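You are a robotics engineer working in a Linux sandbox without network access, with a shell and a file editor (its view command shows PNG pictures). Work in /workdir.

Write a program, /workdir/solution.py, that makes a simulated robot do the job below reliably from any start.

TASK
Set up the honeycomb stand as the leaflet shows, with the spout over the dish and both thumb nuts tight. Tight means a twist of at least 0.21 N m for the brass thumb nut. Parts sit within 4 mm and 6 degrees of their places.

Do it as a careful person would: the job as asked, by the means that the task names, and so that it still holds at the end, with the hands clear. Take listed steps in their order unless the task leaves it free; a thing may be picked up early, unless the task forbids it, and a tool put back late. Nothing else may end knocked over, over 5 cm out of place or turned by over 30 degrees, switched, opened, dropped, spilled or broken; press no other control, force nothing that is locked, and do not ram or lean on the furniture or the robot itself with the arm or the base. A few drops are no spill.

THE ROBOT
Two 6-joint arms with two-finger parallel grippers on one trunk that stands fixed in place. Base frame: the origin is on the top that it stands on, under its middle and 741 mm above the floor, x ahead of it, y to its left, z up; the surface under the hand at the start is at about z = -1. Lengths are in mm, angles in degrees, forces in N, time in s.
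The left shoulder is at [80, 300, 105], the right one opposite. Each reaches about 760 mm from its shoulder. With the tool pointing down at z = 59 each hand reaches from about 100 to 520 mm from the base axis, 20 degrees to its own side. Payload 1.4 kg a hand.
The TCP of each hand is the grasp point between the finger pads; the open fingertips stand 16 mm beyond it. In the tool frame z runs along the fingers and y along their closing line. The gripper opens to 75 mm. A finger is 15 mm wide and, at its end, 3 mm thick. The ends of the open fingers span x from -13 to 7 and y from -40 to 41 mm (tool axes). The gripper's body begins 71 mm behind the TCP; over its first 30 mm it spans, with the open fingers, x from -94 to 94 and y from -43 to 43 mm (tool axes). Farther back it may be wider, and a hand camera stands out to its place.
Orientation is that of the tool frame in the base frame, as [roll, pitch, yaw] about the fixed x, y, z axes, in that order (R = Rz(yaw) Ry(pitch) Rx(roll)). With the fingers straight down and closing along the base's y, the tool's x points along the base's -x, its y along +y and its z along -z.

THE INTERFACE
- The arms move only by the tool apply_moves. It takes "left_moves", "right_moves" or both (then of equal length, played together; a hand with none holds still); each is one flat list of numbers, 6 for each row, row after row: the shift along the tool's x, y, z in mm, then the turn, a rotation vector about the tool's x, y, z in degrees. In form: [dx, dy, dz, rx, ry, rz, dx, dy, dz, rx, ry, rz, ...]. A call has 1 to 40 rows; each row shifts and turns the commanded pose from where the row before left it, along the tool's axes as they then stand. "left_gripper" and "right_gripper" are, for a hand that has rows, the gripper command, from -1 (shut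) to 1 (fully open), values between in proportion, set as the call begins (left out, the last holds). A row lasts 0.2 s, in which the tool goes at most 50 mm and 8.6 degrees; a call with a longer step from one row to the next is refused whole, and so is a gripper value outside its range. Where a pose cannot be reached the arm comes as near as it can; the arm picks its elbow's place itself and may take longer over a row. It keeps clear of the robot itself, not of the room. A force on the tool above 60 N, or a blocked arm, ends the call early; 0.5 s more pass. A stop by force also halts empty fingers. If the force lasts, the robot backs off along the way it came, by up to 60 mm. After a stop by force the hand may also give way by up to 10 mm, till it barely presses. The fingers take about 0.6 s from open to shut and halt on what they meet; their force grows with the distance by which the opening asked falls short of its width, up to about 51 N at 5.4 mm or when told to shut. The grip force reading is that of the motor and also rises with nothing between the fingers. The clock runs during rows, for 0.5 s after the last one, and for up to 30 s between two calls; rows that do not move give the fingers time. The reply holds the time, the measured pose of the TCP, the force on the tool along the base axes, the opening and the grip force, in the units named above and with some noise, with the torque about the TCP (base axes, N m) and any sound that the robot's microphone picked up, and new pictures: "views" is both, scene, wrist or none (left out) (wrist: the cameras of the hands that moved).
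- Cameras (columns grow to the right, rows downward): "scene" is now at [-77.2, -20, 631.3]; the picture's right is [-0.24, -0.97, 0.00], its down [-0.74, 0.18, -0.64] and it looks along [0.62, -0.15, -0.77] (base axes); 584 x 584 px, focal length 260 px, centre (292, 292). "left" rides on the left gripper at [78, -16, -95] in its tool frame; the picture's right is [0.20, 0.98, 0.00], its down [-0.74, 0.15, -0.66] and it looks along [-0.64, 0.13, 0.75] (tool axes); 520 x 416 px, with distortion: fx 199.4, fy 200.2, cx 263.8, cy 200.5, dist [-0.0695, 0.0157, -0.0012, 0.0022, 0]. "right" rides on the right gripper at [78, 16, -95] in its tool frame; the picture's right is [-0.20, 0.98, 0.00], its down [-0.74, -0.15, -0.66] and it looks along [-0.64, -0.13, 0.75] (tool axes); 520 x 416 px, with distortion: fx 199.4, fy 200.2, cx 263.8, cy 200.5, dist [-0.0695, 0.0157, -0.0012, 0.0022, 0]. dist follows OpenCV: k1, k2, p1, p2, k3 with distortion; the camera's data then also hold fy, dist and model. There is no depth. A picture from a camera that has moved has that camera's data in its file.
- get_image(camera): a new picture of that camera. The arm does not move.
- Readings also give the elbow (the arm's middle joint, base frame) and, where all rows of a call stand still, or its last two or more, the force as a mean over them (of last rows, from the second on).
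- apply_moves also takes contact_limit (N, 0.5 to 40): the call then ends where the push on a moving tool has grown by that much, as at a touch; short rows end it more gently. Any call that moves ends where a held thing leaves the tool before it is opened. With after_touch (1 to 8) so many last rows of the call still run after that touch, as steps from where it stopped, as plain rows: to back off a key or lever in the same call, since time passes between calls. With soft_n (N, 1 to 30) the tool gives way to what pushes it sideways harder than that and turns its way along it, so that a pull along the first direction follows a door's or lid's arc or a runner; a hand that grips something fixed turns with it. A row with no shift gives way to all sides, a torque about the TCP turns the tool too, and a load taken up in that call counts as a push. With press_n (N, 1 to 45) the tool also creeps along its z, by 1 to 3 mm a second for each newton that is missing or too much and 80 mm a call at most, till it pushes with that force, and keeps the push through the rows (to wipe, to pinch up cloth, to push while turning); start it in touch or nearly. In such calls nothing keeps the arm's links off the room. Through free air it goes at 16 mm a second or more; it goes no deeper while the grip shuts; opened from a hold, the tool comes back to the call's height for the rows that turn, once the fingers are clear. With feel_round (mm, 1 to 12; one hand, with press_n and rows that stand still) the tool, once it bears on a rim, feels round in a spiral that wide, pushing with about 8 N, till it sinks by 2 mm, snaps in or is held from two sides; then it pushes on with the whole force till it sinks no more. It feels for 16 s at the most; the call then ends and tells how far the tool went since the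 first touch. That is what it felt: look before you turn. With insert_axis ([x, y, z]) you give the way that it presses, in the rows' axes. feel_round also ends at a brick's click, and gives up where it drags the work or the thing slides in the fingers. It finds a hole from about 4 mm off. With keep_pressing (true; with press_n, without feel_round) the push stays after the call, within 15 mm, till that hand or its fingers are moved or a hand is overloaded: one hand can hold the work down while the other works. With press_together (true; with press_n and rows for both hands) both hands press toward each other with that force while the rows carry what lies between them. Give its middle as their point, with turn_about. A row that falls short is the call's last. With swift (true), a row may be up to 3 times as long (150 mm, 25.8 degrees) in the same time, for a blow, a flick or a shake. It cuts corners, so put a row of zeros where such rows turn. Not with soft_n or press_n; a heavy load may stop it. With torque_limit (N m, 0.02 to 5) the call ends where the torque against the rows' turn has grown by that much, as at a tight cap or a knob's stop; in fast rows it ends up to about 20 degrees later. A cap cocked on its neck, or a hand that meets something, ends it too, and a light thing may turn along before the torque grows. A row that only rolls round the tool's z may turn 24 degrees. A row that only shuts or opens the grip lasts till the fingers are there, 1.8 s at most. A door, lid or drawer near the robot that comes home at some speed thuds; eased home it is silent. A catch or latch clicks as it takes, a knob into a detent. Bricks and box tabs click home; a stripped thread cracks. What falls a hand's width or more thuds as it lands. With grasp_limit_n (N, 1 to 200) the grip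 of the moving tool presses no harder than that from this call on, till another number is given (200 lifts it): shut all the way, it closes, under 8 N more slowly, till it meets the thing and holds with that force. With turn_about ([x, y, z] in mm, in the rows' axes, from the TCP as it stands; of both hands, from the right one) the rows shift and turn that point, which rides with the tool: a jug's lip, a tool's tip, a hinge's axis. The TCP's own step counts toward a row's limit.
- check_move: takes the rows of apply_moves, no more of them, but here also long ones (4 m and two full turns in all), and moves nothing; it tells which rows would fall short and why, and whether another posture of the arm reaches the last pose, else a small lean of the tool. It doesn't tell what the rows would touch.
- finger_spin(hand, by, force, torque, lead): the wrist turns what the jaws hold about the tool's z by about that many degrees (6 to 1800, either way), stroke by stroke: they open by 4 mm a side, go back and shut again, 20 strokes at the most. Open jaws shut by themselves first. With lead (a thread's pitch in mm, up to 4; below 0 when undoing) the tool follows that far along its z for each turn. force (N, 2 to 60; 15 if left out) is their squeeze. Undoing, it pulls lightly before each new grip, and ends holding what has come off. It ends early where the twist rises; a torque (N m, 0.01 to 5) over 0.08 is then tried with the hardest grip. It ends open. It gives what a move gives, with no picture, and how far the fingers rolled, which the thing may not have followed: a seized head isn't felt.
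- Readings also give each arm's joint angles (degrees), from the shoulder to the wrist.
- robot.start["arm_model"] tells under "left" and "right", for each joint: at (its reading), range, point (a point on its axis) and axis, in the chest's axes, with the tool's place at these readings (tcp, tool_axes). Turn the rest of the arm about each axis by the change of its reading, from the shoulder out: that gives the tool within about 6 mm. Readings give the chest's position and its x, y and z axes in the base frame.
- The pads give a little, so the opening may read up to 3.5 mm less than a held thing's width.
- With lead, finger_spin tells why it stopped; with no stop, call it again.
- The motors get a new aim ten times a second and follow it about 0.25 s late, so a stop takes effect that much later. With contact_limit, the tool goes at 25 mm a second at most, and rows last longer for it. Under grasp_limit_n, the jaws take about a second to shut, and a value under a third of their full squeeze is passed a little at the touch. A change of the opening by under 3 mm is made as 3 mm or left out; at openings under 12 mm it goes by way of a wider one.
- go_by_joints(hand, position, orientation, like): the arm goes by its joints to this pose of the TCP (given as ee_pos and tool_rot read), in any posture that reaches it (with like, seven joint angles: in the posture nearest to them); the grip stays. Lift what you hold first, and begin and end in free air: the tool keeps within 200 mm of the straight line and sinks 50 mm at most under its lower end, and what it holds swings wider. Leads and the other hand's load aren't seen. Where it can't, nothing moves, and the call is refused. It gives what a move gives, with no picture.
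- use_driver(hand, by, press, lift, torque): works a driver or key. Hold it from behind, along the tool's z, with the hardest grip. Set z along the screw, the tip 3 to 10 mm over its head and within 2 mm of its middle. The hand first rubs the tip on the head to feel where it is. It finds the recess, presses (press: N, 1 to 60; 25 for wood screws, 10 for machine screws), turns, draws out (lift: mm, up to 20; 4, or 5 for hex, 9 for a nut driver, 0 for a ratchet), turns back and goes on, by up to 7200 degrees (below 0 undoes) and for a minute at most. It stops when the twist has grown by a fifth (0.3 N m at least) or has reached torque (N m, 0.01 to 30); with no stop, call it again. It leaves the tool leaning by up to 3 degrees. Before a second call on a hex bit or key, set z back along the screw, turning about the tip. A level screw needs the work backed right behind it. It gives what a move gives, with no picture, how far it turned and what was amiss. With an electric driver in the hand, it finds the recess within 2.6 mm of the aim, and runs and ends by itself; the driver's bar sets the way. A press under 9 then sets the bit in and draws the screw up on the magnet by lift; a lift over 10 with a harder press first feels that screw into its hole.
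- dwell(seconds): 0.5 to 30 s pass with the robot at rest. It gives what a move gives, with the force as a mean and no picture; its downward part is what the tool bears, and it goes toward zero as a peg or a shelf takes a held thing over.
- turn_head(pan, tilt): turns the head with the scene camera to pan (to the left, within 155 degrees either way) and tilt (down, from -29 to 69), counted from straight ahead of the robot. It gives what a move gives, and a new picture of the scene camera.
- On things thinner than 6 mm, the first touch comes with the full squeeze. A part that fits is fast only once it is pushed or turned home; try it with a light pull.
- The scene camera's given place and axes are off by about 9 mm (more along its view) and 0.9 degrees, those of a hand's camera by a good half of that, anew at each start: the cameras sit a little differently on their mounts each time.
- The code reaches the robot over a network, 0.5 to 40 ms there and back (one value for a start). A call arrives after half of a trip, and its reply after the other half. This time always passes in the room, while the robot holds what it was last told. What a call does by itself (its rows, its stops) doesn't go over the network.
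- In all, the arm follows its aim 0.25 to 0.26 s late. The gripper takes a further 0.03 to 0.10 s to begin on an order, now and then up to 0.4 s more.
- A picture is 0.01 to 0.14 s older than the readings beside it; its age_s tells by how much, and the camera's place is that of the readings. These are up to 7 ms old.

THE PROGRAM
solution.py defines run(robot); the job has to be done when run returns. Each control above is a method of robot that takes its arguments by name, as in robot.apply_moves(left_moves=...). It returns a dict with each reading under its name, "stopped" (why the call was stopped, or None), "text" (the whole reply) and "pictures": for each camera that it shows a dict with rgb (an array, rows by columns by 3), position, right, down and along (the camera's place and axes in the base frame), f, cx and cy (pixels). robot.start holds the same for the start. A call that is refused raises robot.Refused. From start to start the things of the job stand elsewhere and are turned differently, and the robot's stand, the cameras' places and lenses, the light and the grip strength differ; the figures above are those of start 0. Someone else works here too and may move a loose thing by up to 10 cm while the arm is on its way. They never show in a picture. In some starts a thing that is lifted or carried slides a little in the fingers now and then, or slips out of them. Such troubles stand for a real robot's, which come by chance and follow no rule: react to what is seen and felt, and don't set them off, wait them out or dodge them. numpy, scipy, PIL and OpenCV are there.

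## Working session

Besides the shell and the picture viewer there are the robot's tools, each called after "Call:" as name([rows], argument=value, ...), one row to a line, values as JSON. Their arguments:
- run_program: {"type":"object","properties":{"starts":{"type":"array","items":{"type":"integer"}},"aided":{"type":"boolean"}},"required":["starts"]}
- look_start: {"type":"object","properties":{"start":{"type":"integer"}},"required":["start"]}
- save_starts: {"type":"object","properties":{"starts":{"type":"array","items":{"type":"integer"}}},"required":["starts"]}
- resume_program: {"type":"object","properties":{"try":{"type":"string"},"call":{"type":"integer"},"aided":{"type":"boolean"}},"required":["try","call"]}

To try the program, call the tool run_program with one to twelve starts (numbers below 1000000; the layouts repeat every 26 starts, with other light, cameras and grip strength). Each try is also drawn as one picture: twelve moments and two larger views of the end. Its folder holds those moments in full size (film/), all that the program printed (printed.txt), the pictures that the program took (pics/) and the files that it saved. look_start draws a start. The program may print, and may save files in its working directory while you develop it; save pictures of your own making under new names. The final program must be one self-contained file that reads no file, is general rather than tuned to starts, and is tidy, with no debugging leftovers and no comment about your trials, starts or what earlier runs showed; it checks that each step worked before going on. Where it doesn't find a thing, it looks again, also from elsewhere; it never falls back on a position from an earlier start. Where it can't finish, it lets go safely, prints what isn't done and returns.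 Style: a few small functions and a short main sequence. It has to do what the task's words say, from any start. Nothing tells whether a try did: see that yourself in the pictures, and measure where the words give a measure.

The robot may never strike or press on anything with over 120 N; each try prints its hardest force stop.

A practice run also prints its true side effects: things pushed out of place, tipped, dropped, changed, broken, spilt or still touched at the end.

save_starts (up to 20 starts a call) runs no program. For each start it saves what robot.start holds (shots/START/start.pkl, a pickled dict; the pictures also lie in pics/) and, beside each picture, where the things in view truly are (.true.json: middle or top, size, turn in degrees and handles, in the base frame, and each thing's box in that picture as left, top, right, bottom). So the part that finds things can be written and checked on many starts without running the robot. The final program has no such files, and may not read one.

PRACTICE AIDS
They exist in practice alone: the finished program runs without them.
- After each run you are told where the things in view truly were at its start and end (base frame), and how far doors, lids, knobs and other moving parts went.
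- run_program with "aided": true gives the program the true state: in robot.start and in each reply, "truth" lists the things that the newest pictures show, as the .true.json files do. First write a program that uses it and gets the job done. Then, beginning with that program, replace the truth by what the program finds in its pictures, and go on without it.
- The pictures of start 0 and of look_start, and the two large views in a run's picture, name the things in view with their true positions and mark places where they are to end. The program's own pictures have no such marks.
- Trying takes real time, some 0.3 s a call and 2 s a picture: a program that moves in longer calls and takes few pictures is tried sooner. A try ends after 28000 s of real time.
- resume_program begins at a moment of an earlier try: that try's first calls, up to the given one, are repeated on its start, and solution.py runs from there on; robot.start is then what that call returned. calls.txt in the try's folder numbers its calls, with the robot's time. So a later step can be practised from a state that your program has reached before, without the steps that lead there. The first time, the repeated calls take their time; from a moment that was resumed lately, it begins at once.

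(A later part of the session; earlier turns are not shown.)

```bash
cd /workdir && cat src/30_arms.py src/60_handling.py
```

```text
# ---------------------------------------------------------------- the arms

MOUNT = {"left": euler((76.7, -15.6, -95), (-41.05, 0, 78.3)), "right": euler((76.7, 15.6, -95), (-41.05, 0, 101.7))}
MIRROR = {"left": 1, "right": np.array([-1, 1, 1, 1, -1, -1])}
PARKED, FAR_BACK = np.array([(65, 12, -42, 80, 0, 0), (130, 45, -64, 60, 0, 0)], float)
LEVERS = np.array([8, 8, 7, 4.5, 3.5, 2.5])  # about how many mm the hand moves per degree of each joint
STIFFNESS = np.radians([80, 80, 80, 10, 10, 10]) * 1000  # N mm per degree
GRAIN = np.repeat((0.1, 0.01), 3)  # the robot rounds its rows to this
EMPTY = 0.8  # a narrower grip holds nothing
PLAY, SLACK = np.array([0.11, 0, 0, 0, 0, 0]), np.array([0.1, 0.06, 0.06, 0.1, 0.12, 0.15])


class Stance:
    """An arm's readings while it rests, and how far off they are in postures like this one."""

    def __init__(self, arm, q):
        self.arm, self.q, self.slack = arm, q, arm.slack

    def joints(self):
        q = self.q + self.arm.offsets.value + self.slack.value
        return q + sag(q)


class Arm:
    """One arm with its calibration. Joint angles are true ones, unless they are called read or aimed."""

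    def __init__(self, room, hand):
        self.room, self.hand, self.seat = room, hand, pose((60, 300 * SIDE[hand], 0))
        self.foot, self.offsets = Unknown(10, 1.2), Unknown(0.1, 0.7, 0.7, 2.5, 2.5, 2.5)
        self.mount, self.slack = Unknown(3, 3, 5, 0.4, 0.4, 0.4), Unknown(*SLACK)
        self.aim = self.goal = self.reading(room.robot.start)
        self.command = frames(hand, self.aim)[6]
        self.stance, self.trim, self.mishaps = Stance(self, self.aim), np.zeros(6), []
        self.note(room.robot.start)

    @property
    def other(self):
        return next(arm for arm in self.room.arms if arm is not self)

    @property
    def berth(self):
        return self.room.parking * MIRROR[self.hand]

    @property
    def load(self):
        return next((thing for thing in self.room.things if thing.on is self), None)

    def reading(self, reply):
        return angles(self.hand, euler(reply[self.hand + "_ee_pos"], reply[self.hand + "_tool_rot"]))

    def note(self, reply):
        self.read, self.opening = self.reading(reply), reply[self.hand + "_gripper_width"]
        self.stance = Stance(self, np.clip(self.stance.q, self.read - PLAY, self.read + PLAY))

    def stand(self):
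        return self.seat @ self.foot.pose() @ inv(self.seat)

    def frames(self, q):
        return self.stand() @ frames(self.hand, q)

    def solve(self, T):
        return angles(self.hand, inv(self.stand()) @ T)

    def leeway(self, q):
        """Postures in which something went wrong count as close to a limit."""
        return np.min([leeway(q - self.offsets.value)] + [1.2 + norm((q - bad) * LEVERS) / 25 for bad in self.mishaps], 0)

    def worry(self, q):
        """What speaks against a posture: the limits and the mishaps that are near it."""
        return 3 * np.exp(-np.abs(self.leeway(q)) / 5) + sum(3 * np.exp(-norm((q - bad) * LEVERS) / 80) for bad in self.mishaps)

    def pose(self):
        return self.frames(self.stance.joints())[6]

    def chain(self, view):
        """The tool's pose when the view was taken, and how each unknown moves it."""
        stance = view.stances[self]
        F = self.frames(stance.joints())
        moves = joint_screws(F)
        return F[6], {self.foot: screws(self.seat @ self.foot.pose()), self.offsets: moves, stance.slack: moves}

    def spheres(self, q, opening, load=None):
        """Centres and radii: the load, the hand, then the links from the wrist back to the shoulder."""
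        F = self.frames(q)
        bodies = [(6, apply(load.local(), load.shape.points), np.full(len(load.shape.points), 2))] if load else []
        bodies += [(6, *hand_spheres(self.hand, opening))] + [(k, LIMBS[k][:, :3], LIMBS[k][:, 3]) for k in (3, 2, 1, 0)]
        return (np.concatenate([apply(F[..., k, :, :], centres) for k, centres, _ in bodies], -2),
                np.concatenate([radii for _, _, radii in bodies]))

    def body(self, q=None, opening=None, load=None):
        """The spheres that the other arm must keep out of."""
        centres, radii = self.spheres(self.stance.joints() if q is None else q, opening or self.opening, load)
        return np.c_[centres, radii + 8]

    def strain(self, q):
        """How far the springy joints must be aimed beyond q for each newton that the load weighs."""
        F, load = self.frames(q), self.load
        return np.degrees(np.r_[Z, np.cross(apply(F[6] @ load.local(), load.shape.centre), Z)] @ joint_screws(F)) / STIFFNESS

    def weigh(self):
        """Judges the load's weight from how far the joints give."""
        usual, strain = self.load.shape.weight, self.strain(self.goal)
        extra = strain @ (self.aim - self.read - usual * strain) / (strain @ strain + 3 / usual ** 2)
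        self.load.weight = usual + np.clip(extra, -0.4 * usual, 0.4 * usual)

    def send(self, aims, opening=None, **options):
        """Aims at one set of joint angles per row."""
        self.room.busy = self
        if opening is not None:
            options[self.hand + "_gripper"] = float(np.clip(opening / 37.5 - 1, -1, 1))
        aims = np.vstack([self.aim, np.clip(aims, *(RANGE + (0.7, -0.7)).T)])
        sizes = [norm(step.reshape(2, 3)) / (47, 8.1) for step in steps(self.hand, aims)]
        aims = np.vstack([np.linspace(a, b, int(size.max()) + 2)[1:] for a, b, size in zip(aims, aims[1:], sizes)])
        for part in np.array_split(aims, (len(aims) + 39) // 40):
            rows, command = [], self.command
            for T in frames(self.hand, part)[:, 6]:
                rows += ((twist(inv(command) @ T) / GRAIN).round() * GRAIN).tolist()
                command = command @ pose(rows[-6:-3], rows[-3:])
            reply = self.room.call("apply_moves", **{self.hand + "_moves": rows}, **options)
            self.aim, self.command = part[-1], command
            if reply["stopped"] or "out of reach" in reply["text"]:
                self.halt(reply)
                raise Trouble(reply["stopped"] or "out of reach")

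    def halt(self, reply):
        """Aims the arm at where it stands, as its aim is not known after a call that ended early."""
        self.aim, self.command = self.read, frames(self.hand, self.read)[6]
        self.goal, self.trim = self.stance.joints(), np.zeros(6)
        with contextlib.suppress(Trouble):
            self.room.call("go_by_joints", hand=self.hand, position=reply[self.hand + "_ee_pos"],
                           orientation=reply[self.hand + "_tool_rot"], like=reply[self.hand + "_joint angles"])

    def play(self, path, opening=None, push=0, **options):
        """Moves through joint angles, bearing the load's weight less a push."""
        path, load = np.array(path), self.load
        aims = path - sag(path) - self.offsets.value + self.trim
        if load:
            aims += [(load.weight - push) * self.strain(q) for q in path]
        self.goal = path[-1]
        self.send(aims, opening, **options)
        if load and self.opening < EMPTY:
            raise Trouble("it slipped out of the fingers")

    def anchor(self, share=0.7):
        """From now on, makes up for how far the arm has come to rest from its goal."""
        miss = np.clip(self.trim + share * (self.goal - self.stance.joints()), -2.5, 2.5) - self.trim
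        self.trim, self.goal = self.trim + miss, self.goal - miss

    def glide(self, T, mm=8, **options):
        """Moves the tool in a straight line."""
        path = self.solve(line(self.frames(self.goal)[6], T, mm))
        if self.leeway(path).min() < -4:
            raise Trouble("out of reach")
        self.play(path, **options)


def steps(hand, q):
    """The rows that lead through joint angles."""
    T = frames(hand, q)[:, 6]
    return np.array([twist(step) for step in inv(T[:-1]) @ T[1:]])


def ramp(a, b, mm=40):
    """Joint angles that ease from a to b."""
    size = norm(steps("left", np.linspace(a, b, 9)).reshape(-1, 2, 3)).max(0) / (mm, mm / 5.5)
    return a + np.outer(0.5 - 0.5 * np.cos(np.linspace(0, np.pi, int(12.5 * size.max()) + 3)[1:]), b - a)
# ---------------------------------------------------------------- handling

IN_HAND = (4, 0.8, 4, 1.2, 4, 1.8)  # a thing may slide and swivel between the pads, but hardly tip


def travel(arm, goal, opening=None):
    """Moves the arm through free air, and sets the fingers on the way."""
    ways = [route(arm, goal, max(opening or 0, arm.opening)) for _ in range(3 if arm.load else 1)]
    way = min(ways, key=lambda w: norm(np.diff(w, axis=0) * LEVERS).sum())
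    path = np.vstack([ramp(a, b, 28 if arm.load else 40) for a, b in zip(way, way[1:])])
    path += np.outer(np.linspace(1, 0, len(path)), arm.trim)
    arm.trim, arm.slack = np.zeros(6), Unknown(*2.5 * SLACK)
    if opening:
        arm.play(path[:len(path) // 2 + 1])
        path = path[len(path) // 2:]
    arm.play(path, opening)
    if arm.load:
        arm.weigh()


def park(arm):
    if not np.allclose(arm.goal, arm.berth):
        travel(arm, arm.berth)


def watch(arm, points, views=(), avoid=()):
    """Takes a picture of the points from close by, and from another side than the given views."""
    room, target, q = arm.room, points.mean(0), RNG.uniform(*RANGE.T, (80000, 6))
    C = np.vstack([arm.frames(part)[:, 6] @ MOUNT[arm.hand] for part in np.split(q, 20)])
    ahead, away, far = C[:, :3, 2], unit(C[:, :3, 3] - target), norm(C[:, :3, 3] - target)
    merit = (arm.leeway(q) > 4) * (norm(ahead + away) < 0.55) * (far > 110 + 0.6 * norm(points - target).max())
    merit = merit * np.clip(0.4 + 2 * away[:, 2], 0, 1) / (far + 0.04 * norm((q - arm.goal) * LEVERS))
    for view in views:
        merit *= 0.15 + norm(np.cross(away, unit(view.chain()[0][:3, 3] - target)))
    best = np.argsort(-merit)[:np.count_nonzero(merit)]
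    if len(best):
        others = [arm.other.body(load=arm.other.load), *avoid]
        best = best[arm_gaps(*arm.spheres(q[best], arm.opening), room.placed(), others).min(1) > 28][:50]
    solids, spheres = [(t.pose(), t.shape) for t in room.things], np.c_[arm.other.spheres(arm.other.goal, arm.other.opening)]
    for k in best:
        sight = points - C[k, :3, 3]
        reach = free_length(C[k, :3, 3], unit(sight), solids, np.vstack([spheres, np.c_[arm.spheres(q[k], arm.opening)] + (0, 0, 0, 4)]))
        merit[k] *= np.mean((reach > norm(sight) - 1) & (unit(sight) @ ahead[k] > 0.7))
    for k in best[np.argsort(-merit[best])[:3]]:
        with contextlib.suppress(NoWay):
            travel(arm, q[k])
            return room.look(arm)
    return []


def grip(arm, width, force=200):
    arm.send([arm.aim], 0, grasp_limit_n=force)
    if arm.opening > width + 0.5:
        arm.send([arm.aim] * 2)
    if not max(width - 6, EMPTY) < arm.opening < width + 4:
        raise Trouble("the fingers did not get hold of it")


def release(arm, by=14):
    """Takes the strain out of the arm where it stands, and opens the fingers."""
    arm.send(np.linspace(arm.aim, arm.read, 3)[1:])
    arm.goal, arm.trim = arm.stance.joints(), -arm.slack.value
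    arm.send([arm.aim], arm.opening + by)
    if arm.load:
        arm.load.put(arm.load.pose())


def back_off(arm):
    path = arm.solve(arm.pose() @ shifted(Z, np.linspace(0, -BACK * 2 / 3, 6)))
    arm.play(path[np.minimum.accumulate(arm.leeway(path)) > min(arm.leeway(path[0]), 0) - 3])


def sweep(arm, tools):
    """The room that an arm and its load will need at some tool poses."""
    return [arm.body(q, 75, arm.load) for q in arm.solve(np.array(tools))]


def take(arm, thing, G, width):
    """Takes a thing from where it lies or from the other hand."""
    room, giver = arm.room, thing.on
    backs = arm.solve(thing.pose() @ G @ shifted(Z, np.linspace(-BACK, -BACK / 2, 6)))
    travel(arm, backs[np.minimum(arm.leeway(backs), 2).argmax()], min(width + 24, 75))
    room.confirm(room.look(*room.arms) if giver else room.look(arm), thing if giver else lying(thing, 3, 3))
    for back in (22, 8, 0):
        arm.anchor()
        arm.glide(thing.pose() @ G @ shifted(Z, -back))
    thing.missing = not giver
    grip(arm, width)
    held = shifted(Z, 0 if giver else headroom(room, thing)) @ arm.pose()
    thing.put(inv(G), arm, IN_HAND)
    thing.missing = False
    arm.glide(held, 6)
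    if giver:
        release(giver)
        back_off(giver)
    arm.weigh()
    arm.glide(held, 6)
    with contextlib.suppress(Trouble):
        room.confirm(room.look(arm), thing)


def put_down(thing, T):
    arm, room = thing.on, thing.on.room
    tools = shifted(Z, (LIFT, 0)) @ T @ inv(thing.local())
    travel(arm, arm.solve(tools[0]))
    views = room.look(arm)
    room.refit(views + watch(arm.other, apply(thing.pose(), thing.shape.points), views, sweep(arm, tools)), thing)
    for height in (15, 5, -4):
        arm.anchor()
        arm.glide(shifted(Z, height) @ T @ inv(thing.local()), 4)
    release(arm)
    thing.put(thing.shape.settled(T))
    back_off(arm)
    room.confirm(room.look(*room.arms), lying(thing, 4, 4))


def plan(room, thing, goals, between):
    """A chain of grasps to one of the goals. Failing that, it tries more waystations, then a farther berth."""
    for parking in (room.parking, FAR_BACK):
        with contextlib.suppress(NoWay):
            return Plan(room, thing, goals, between).chain()
        between += waystations(room, thing) + waystations(room, thing)
        room.parking = parking
    return Plan(room, thing, goals, between).chain()


def bring(room, thing, goals):
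    """Gets the thing into a hand that can take it to one of the goals, and gives that goal."""
    between = waystations(room, thing)
    for _ in range(8):
        (start, arm, G, width), (station, taker, H, breadth), *_ = plan(room, thing, goals, between)
        park(arm.other)
        if thing.on is not arm:
            thing.put(start.T)
            take(arm, thing, G, width)
        elif station in goals:
            return station
        elif station.kind == "table":
            put_down(thing, station.T)
        else:
            travel(arm, arm.solve(station.T @ G))
            take(taker, thing, H, breadth)
    raise Trouble("it does not come to lie right in the fingers")


def withdraw(room, keep=False):
    """Lets go of what is not carried, puts down what is unless it is to be kept, and parks the free arms."""
    for arm in room.arms:
        if arm.load and arm.opening < EMPTY:
            arm.load.missing = True
            arm.load.put(NOWHERE)
    for arm in sorted(room.arms, key=lambda a: a.load is not None):
        thing = arm.load
        if thing and keep and not any(other.missing for other in room.things):
            continue
        with contextlib.suppress(Trouble):
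            if thing:
                spots = [Station("table", shifted(Z, drop) @ T, LIFT, drop / 2)
                         for T, drop in zip(free_spots(room, thing), 15 * (0, 0, 8, 20))]
                put_down(thing, bring(room, thing, spots).T)
            elif arm_gaps(*arm.spheres(arm.goal[None], 75), room.placed(), []).min() < 15:
                release(arm)
                back_off(arm)
        for _ in range(3):
            with contextlib.suppress(Trouble):
                park(arm)


def persist(room, step, part):
    """Carries out a step, starting afresh after each mishap."""
    room.parking = PARKED
    for attempt in range(14):
        try:
            room.find_missing()
            return step(room, part)
        except Trouble as trouble:
            print(f"{part.shape.name}: {trouble}")
            room.busy.mishaps.append(room.busy.goal)
            withdraw(room, keep=attempt % 2 == 0)
    raise Trouble("too many mishaps")
```

```bash
cd /workdir && cat src/70_assembly.py src/45_room.py
```

```text
# ---------------------------------------------------------------- assembling

HOVER, SEAT, SOCKETS = 12, pose((-4, 0, 202)), pose([(110, 29, 9), (-110, 29, 9)], [180 * Z, 0 * Z])
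CATCH, THREAD = 30, 2160  # a nut's turn till it has caught, and till it is down on the bar; the pitch is 1 mm
TWIST = 0.4  # N m, enough above the 0.21 asked to make up for the noise of the reading


class Place:
    """Where a part belongs on another, how far it slides down to get there, and the spots that have to mate."""

    def __init__(self, shape, on, T, depth, marks, drops=(0,)):
        self.shape, self.on, self.T, self.depth, self.marks, self.drops = shape, on, T, depth, apply(T, marks), drops
        self.thing, self.ways = None, shape.ways
        if shape is BAR:
            self.ways = np.vstack([self.ways, self.ways @ pose(2 * shape.centre, 180 * X)])

    def middle(self):
        return apply(self.on.pose() @ self.T, self.shape.centre)

    def goals(self):
        """For each way the part can go in: its station, its final pose, and how far it has to slide by itself."""
        return {Station("goal", self.on.pose() @ self.T @ shifted(Z, drop) @ way, self.depth + HOVER - drop, drop / 3,
                        -CATCH * (self.shape is NUT)): (self.T @ way, drop) for way in self.ways for drop in self.drops}


def around(r, z, *spots):
    return [(x + r * c, y + r * s, z) for x, y in spots or [(0, 0)] for c, s in circle(1)]


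def leaflet(room):
    """The places of the parts, in the leaflet's order."""
    base, drops = room.all(BASE)[0], (0, 10, 20, 35, 50)
    return [Place(DISH, base, pose((0, -42, 27.5)), 7, around(32, 8)),
            *[Place(POST, base, T, 19, around(26, 22)) for T in SOCKETS],
            Place(GUTTER, base, pose((0, 8, 75)), 138, around(8, 128, (104, 21), (-104, 21)), drops),
            Place(FRAME, base, pose((0, 29, 97)), 116, around(8, 106, (104, 0), (-104, 0)), drops),
            Place(BAR, base, pose((0, 29, 199)), 19, around(5, 18, (114, 0), (-114, 0)), (0, 5, 12)),
            *[Place(NUT, post, SEAT @ shifted(Z, THREAD / 360), 1, around(5, 1) + around(16, 24)) for post in room.all(POST)]]


class Fitting:
    """A held part over its place, watched by both hands."""

    def __init__(self, room, place):
        goals = place.goals()
        self.home, self.drop = goals[bring(room, place.thing, list(goals))]
        self.room, self.place, self.thing, self.arm, self.aside = room, place, place.thing, place.thing.on, (0, 0)

    def tool(self, height, turn=0):
        return self.place.on.pose() @ pose((*self.aside, height)) @ self.home @ turned(Z, turn) @ inv(self.thing.local())

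    def miss(self):
        """How far the mating spots of the part are from where they end."""
        spots = self.place.marks - self.place.depth * Z
        return apply(inv(self.place.on.pose()) @ self.thing.pose() @ inv(self.home), spots) - spots

    def height(self):
        return self.miss()[:, 2].mean()

    def measure(self, anew):
        """Finds how the part lies in the fingers and where the stand is; anew, the other hand picks new viewpoints."""
        room, arm, place = self.room, self.arm, self.place
        views = room.look(arm) if anew else room.look(*room.arms)
        avoid = sweep(arm, [self.tool(height, turn) for height in np.arange(0, place.depth, 35)
                            for turn in {0, -CATCH * (place.shape is NUT)}])
        whole, marks = apply(self.thing.pose(), place.shape.points), apply(place.on.pose(), place.marks)
        for points in (whole, marks, marks) * anew:
            views += watch(arm.other, points, views, avoid)
        base, *parts = room.stand()
        room.confirm(views, lying(base, 3, 1), *parts)
        room.confirm(views, self.thing, base, *parts)

    def settle(self, height):
        """Brings the part to rest over its place. Tells whether it got near enough."""
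        for _ in range(6):
            self.arm.anchor()
            self.arm.glide(self.tool(height), 3)
            astray = norm((self.miss() - (*self.aside, height)) * (1, 1, 0.25)).max()
            if astray < 0.9:
                break
        return astray < 3.5

    def wiggle(self):
        """Presses on the part, harder each time, and turns it to and fro. Tells whether it sank."""
        height, angle = self.height(), 250 / norm(np.ptp(self.place.marks, axis=0))
        for effort in (0.6, 1):
            turns = effort * angle * np.array([0, 0.6, 0, -0.6, 0, 1, 0, -1, 0])
            self.arm.play(self.arm.solve(self.tool(height - 5 * effort, turns)), push=3 * effort)
            if self.height() < height - 2.5:
                return True
        return False

    def slide_in(self, attempt):
        """Lowers the part till it is held up. Tells whether it is then seen to be far enough in."""
        depth, aim, wiggles = self.place.depth, np.inf, 2
        if not self.settle(depth + 4):
            return False
        while aim > self.drop - 4:
            aim = max(self.height() - 11, self.drop - 4)
            self.arm.glide(self.tool(aim), 3.5)
            if self.height() < max(aim, self.drop) + 4:
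                self.arm.anchor(0.4)
            elif wiggles and self.wiggle():
                wiggles -= 1
            else:
                break
        enough = min(self.drop + min(depth / 2, 12 + 8 * attempt), depth - 2.5)
        if self.height() < enough:
            self.measure(False)
        return self.height() < enough + 1

    def catch_thread(self):
        """Presses the nut on the stud and turns it. Tells whether it then withstands a light pull."""
        arm = self.arm
        if not self.settle(3.5):
            return False
        for turn in (0, -CATCH):
            arm.glide(self.tool(-1, turn), 2, push=2.5)
        low = self.height()
        arm.glide(self.tool(10, -CATCH), 2)
        return self.height() < max(low + 4, 7)

    def join(self):
        """Tries to get the part in, each time a little farther from where the hole is seen, and lets go of it."""
        arm, place, pinch = self.arm, self.place, inv(self.thing.local())[:3, 3]
        travel(arm, arm.solve(self.tool(place.depth + HOVER)))
        for attempt in range(9):
            self.measure(attempt % 3 == 0)
            if norm(apply(self.thing.local(), pinch)) > 15:
                raise Trouble("it slid in the fingers")
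            self.aside = apply(turned(Z, 137.5 * attempt), X * attempt ** 0.5)[:2]
            if self.catch_thread() if place.shape is NUT else self.slide_in(attempt):
                release(arm)
                self.thing.put(self.home, place.on, (0.3, 0.25) if place.shape in (POST, NUT) else (1, 0.6))
                return back_off(arm)
            arm.glide(self.tool(place.depth + HOVER), 5)
        raise Trouble("it does not go in")


def nut_grip(nut, lean, turns):
    """Tool poses that pinch a nut with the very fingertips, clear of the bar."""
    slant = pose(4 * np.sin(np.radians(lean)) * X, (180 - lean) * Y)
    return pose(nut.middle() + 3 * Z) @ turned(Z, turns) @ slant @ pose((-1.5, 0, -11.5))


def longest_stroke(room, nut):
    """The arm, its lean, and the first and last bearing of the longest turn that it can give the nut."""
    turns, strokes = np.arange(720, 0, -2.5), []
    for arm, lean in itertools.product(room.arms, range(-60, 76, 5)):
        q = arm.solve(shifted(Z, -3) @ nut_grip(nut, lean, turns))
        centres, radii = arm.spheres(q, 46)
        spare = arm_gaps(centres, radii, room.placed(nut), [arm.other.body(arm.other.berth)])
        free = (arm.leeway(q) > 2.5) & (spare > 0.06 * norm(centres - nut.middle())[:, :-1]).all(1)
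        stretch = turns[max(np.split(np.arange(len(turns)), np.flatnonzero(~free)), key=len)[1:]]
        if len(stretch) > 6:
            half = min(np.ptp(stretch), 125) / 2
            strokes.append((half - abs(lean) / 100, arm, lean, stretch.mean() + half, stretch.mean() - half))
    if not strokes:
        raise Trouble("no hand can turn it")
    return best_of(strokes)


def tighten(room, nut):
    """Screws the nut down stroke by stroke, till it stops a fresh grip at once with the full twist."""
    arm, lean, first, last = longest_stroke(room, nut)

    def arc(a, b, step, lift=0):
        return arm.solve(shifted(Z, lift) @ nut_grip(nut, lean, np.linspace(a, b, int(abs(b - a) / step) + 2)))

    park(arm.other)
    bearing, stiff = first, False
    travel(arm, arm.solve(nut_grip(nut, lean, (first + last) / 2) @ shifted(Z, -20)), 46)
    views = room.look(arm)
    arm.play(arc((first + last) / 2, first, 5, 6))
    room.confirm(views + room.look(arm), nut, *[thing for thing in room.stand() if thing is not nut])
    for _ in range(int(1.3 * THREAD / (first - last)) + 4):
        arm.trim = -arm.slack.value
        arm.play(arc(bearing, first, 7.8, 3))
        arm.anchor()
        arm.play(arc(first, first, 1))
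        left = 360 * (nut.local() - SEAT)[2, 3]
        gentle = stiff or left < first - last + 400
        grip(arm, 28, 200 if gentle else 20)
        begun, was_stiff, stiff = arm.pose(), stiff, False
        try:
            arm.play(arc(first, last, 3 if gentle else 7.8), torque_limit=TWIST)
        except Trouble as stop:
            if "torque" not in str(stop):
                raise
            stiff = True
        turn = twist(arm.pose() @ inv(begun))[5]
        arm.send([arm.aim], 46)
        bearing = first + turn
        nut.put(shifted(Z, max(turn, -left) / 360) @ nut.local(), nut.on)
        if stiff and was_stiff and turn > -45:
            nut.put(SEAT, nut.on)
            return back_off(arm)
    raise Trouble("it does not get tight")


def inspect(room, place):
    """Checks that a part sits in its place, from more sides if in doubt. The gutter may droop till the frame is on it."""
    thing, views = place.thing, room.look(*room.arms)
    home, spread = thing.local(), thing.error.spread
    for arm in (None, *room.arms):
        if arm:
            views += watch(arm, apply(thing.pose(), thing.shape.points), views[2:])
        quality = room.refit(views, thing.doubt(2, 2, 4, 2, 2, 2), *[t for t in room.stand() if t is not thing])
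        seen, shift = thing.pose(), thing.middle() - apply(place.on.pose() @ home, thing.shape.centre)
        tilt = norm(thing.error.value[3:5 + bool(thing.shape.period)])
        thing.put(home, place.on, spread)
        if quality > 0.65 and norm(shift) < 4.5 and tilt < (8 if thing.shape is GUTTER else 5):
            return
    if thing.shape is not NUT:
        thing.put(seen)
    thing.missing = quality <= 0.55
    raise Trouble("it does not sit right")


def find_groove(room, post):
    """Looks at a post's top from close by, to tell which side its groove is on."""
    views = []
    for arm in sorted(2 * room.arms, key=lambda a: abs(norm(a.seat[:3, 3] - post.middle()) - 380)):
        if len(views) < 2:
            park(arm.other)
            views += watch(arm, apply(post.pose(), POST_TOP.edges[:, :3]), views)
    room.confirm(views, lying(post, 3, 3))
    ways = post.pose() @ turned(Z, (0, 180))
    post.put(max(ways, key=lambda T: fit(views, [Thing(POST_TOP, T)], room.things, rounds=[0])[0]))


def make_way(room, thing):
    """If the posts will bar the way to a part once they stand, moves it to where both hands can get at it."""
    later, base = copy.copy(room), room.all(BASE)[0]
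    later.things = [t for t in room.things if t.shape is not POST] + [Thing(POST, base.pose() @ T) for T in SOCKETS]
    cost, start = Plan(later, thing, [], []).exact, Station("start", thing.pose(), LIFT)
    if cost(start).min() > Plan(room, thing, [], []).exact(start).min() + 8:
        later.things += room.all(POST)
        spots = [Station("table", T, LIFT) for T in free_spots(later, thing)]
        for spot in spots:
            spot.cost = np.minimum(cost(spot).min(1), 20).sum()
        put_down(thing, bring(room, thing, spots).T)


def install(room, place):
    """Gets a part to sit in its place."""
    if not place.thing or place.thing.on is not place.on:
        free = [thing for thing in room.all(place.shape) if thing not in room.stand()]
        place.thing = min(free, key=lambda thing: (not thing.on, norm(thing.middle() - place.middle())))
        if place.shape is POST and not place.thing.on:
            find_groove(room, place.thing)
        Fitting(room, place).join()
    if place.shape is NUT:
        tighten(room, place.thing)
    inspect(room, place)


def run(robot):
    room, left = Room(robot), None
    try:
        room.explore()
        for thing in room.all(GUTTER, FRAME, BAR, NUT):
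            persist(room, make_way, thing)
        left = leaflet(room)
        while left:
            persist(room, install, left[0])
            left.pop(0)
    except Trouble as trouble:
        print(f"Not done ({trouble}):", ", ".join(place.shape.name for place in left) if left else "all of it")
    withdraw(room)
# ---------------------------------------------------------------- the room

SURVEY = np.array([(0, -10, -15, 80, 0, 0), (-5, 5, -30, 75, -30, -105), (-25, -10, -5, 65, 65, -100),
                   (-45, -5, -15, 75, -25, -105), (-65, -10, -25, 85, 5, -80), (-70, -20, 0, 80, 25, 105),
                   (-30, -15, -13, 85, -10, 10), (65, -15, -15, 75, 0, 105), (70, 15, -30, 75, -70, -105),
                   (65, -5, -15, 80, -35, -90), (25, -10, -5, 85, -40, -90)], float)
GROUPS = (LEAFLET, BASE, FRAME), (BLOCK, BAR, GUTTER), (DISH, NUT, NUT), (POST, POST)


class Room:
    """The robot and what it knows of its surroundings."""

    def __init__(self, robot):
        self.robot, self.head, self.parking, self.busy = robot, Unknown(7, 0.6), PARKED, None
        self.arms = [Arm(self, hand) for hand in SIDE]
        self.things = [Thing(PLATE, arm.seat) for arm in self.arms]

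    def call(self, control, **arguments):
        try:
            reply = getattr(self.robot, control)(**arguments)
        except self.robot.Refused as refusal:
            raise Trouble(str(refusal)) from None
        for arm in self.arms:
            arm.note(reply)
        return reply

    def all(self, *shapes):
        return [thing for thing in self.things if thing.shape in shapes]

    def stand(self):
        """The base and the parts that are on it."""
        return self.all(BASE) + [thing for thing in self.things if isinstance(thing.on, Thing)]

    def placed(self, without=None):
        """What the arms must keep out of."""
        behind = [(max(t.pose() @ LEAFLET.ways, key=lambda T: norm(apply(T, UNSEEN.centre))), UNSEEN) for t in self.all(LEAFLET)]
        return behind + [(t.pose(), t.shape) for t in self.things if t is not without and t.on not in self.arms]

    def look(self, *arms):
        reply = self.call("apply_moves", views="wrist", **{arm.hand + "_moves": [0] * 6 for arm in arms})
        return [View(reply["pictures"][arm.hand], self.arms, arm) for arm in arms]

    def glance(self, pan, tilt):
        reply = self.call("turn_head", pan=pan, tilt=tilt)
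        return [View(reply["pictures"]["scene"], self.arms, mount=self.head)]

    def refit(self, views, thing, *others):
        """Corrects the things' poses and the arms' readings. Gives how well the first thing fits, with what it bears."""
        loose = thing.error.spread >= 2
        thing.error.mean = loose * thing.error.value
        if loose.any() and len(views) > 1:
            hop(views, thing, self.things, slacks(views))
        fits, counts = fit(views, [thing, *others], self.things, slacks(views))
        counts[1:] *= np.array([other.on is thing for other in others], bool)
        return np.average(fits, weights=counts) if counts.sum() > 15 else 1

    def confirm(self, views, thing, *others):
        """Like refit, but insists that the thing is there."""
        free = [t.error for t in (thing, *others)] + slacks(views)
        before = [u.value for u in free]
        if self.refit(views, thing, *others) < 0.55:
            restore(free, before)
            thing.missing = thing.on not in self.arms
            raise Trouble(f"the {thing.shape.name} is not where it was")

    def rise(self):
        """Lifts both hands straight up from where they start, leaning them no more than needed."""
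        for arm in self.arms:
            F = frames(arm.hand, arm.aim)
            leaning = F[6] @ turned(F[1, :3, 1] @ F[6, :3, :3], -np.arange(60))
            q = angles(arm.hand, shifted(Z, np.linspace(0, 330 - F[6, 2, 3], 16))[:, None] @ leaning)
            arm.play(q[np.arange(16), (leeway(q) > 0).argmax(1)])
            arm.play(ramp(arm.goal, SURVEY[-1] * MIRROR[arm.hand]))

    def look_round(self, share=0):
        """Pictures the table from all sides and high above. With a share, the hands stop that much short of each spot."""
        views, spots = self.glance(0, 58), np.vstack([SURVEY[0], SURVEY[1:] - share * np.diff(SURVEY, axis=0)])
        for arm in self.arms:
            for q in [] if arm.load else spots * MIRROR[arm.hand]:
                arm.slack = Unknown(*SLACK)
                arm.play(ramp(arm.goal, q), 75)
                views += self.look(arm)
            views += self.glance(25 * SIDE[arm.hand], 50)
        return views

    def survey(self, views, groups, unknowns=()):
        """Looks for each group of things in turn, and calibrates the unknowns on all that is found."""
        pairs, free = landmarks(views), [*unknowns, *slacks(views)]
        for tolerance in (20, 12, 8, 5, 3, 2, 1.4, 1, 1, 0.8):
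            advance(free, np.linalg.solve(*landmark_terms(pairs, free, tolerance)))
        known = [thing for thing in self.things if thing not in sum(groups, [])]
        for group in groups:
            for thing in group:
                search(thing, views, [t for t in known if not (t.on and thing.shape is BASE)])
                known.append(thing)
                if thing.shape is FRAME and not self.all(CRADLE):
                    known.append(Thing(CRADLE, shifted(Z, -6) @ thing.pose()))
            loose = [lying(t, 5, 3 if t.shape is POST else 1) for t in known if not t.on and t.shape not in (PLATE, LEAFLET)]
            fits = fit(views, loose, known, free, lambda more: landmark_terms(pairs, more, 0.8), (0.16, 0.16, 0, 0))[0]
        for thing in sum(groups, []):
            quality = dict(zip(loose, fits)).get(thing, 1)
            thing.missing = (askew(views, thing, known, quality) if thing.missing and quality < 0.7 else quality) < 0.5
        self.things = known
        for arm in self.arms:
            arm.goal = arm.stance.joints()

    def explore(self):
        """Calibrates arms and cameras, and finds everything on the table."""
        self.rise()
        groups = [[Thing(shape) for shape in group] for group in GROUPS]
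        self.survey(self.look_round(), groups, [u for arm in self.arms for u in (arm.foot, arm.offsets, arm.mount)] + [self.head])

    def find_missing(self):
        """Looks round for what is missing, and again from elsewhere. A doubtful match is left to the closer look before the grasp."""
        views = []
        for share in (0, 0.35, 0.7):
            missing = [thing for thing in self.things if thing.missing]
            if missing:
                views += self.look_round(share)
                self.survey(views, [missing])
        for thing in self.things:
            thing.missing = False
```

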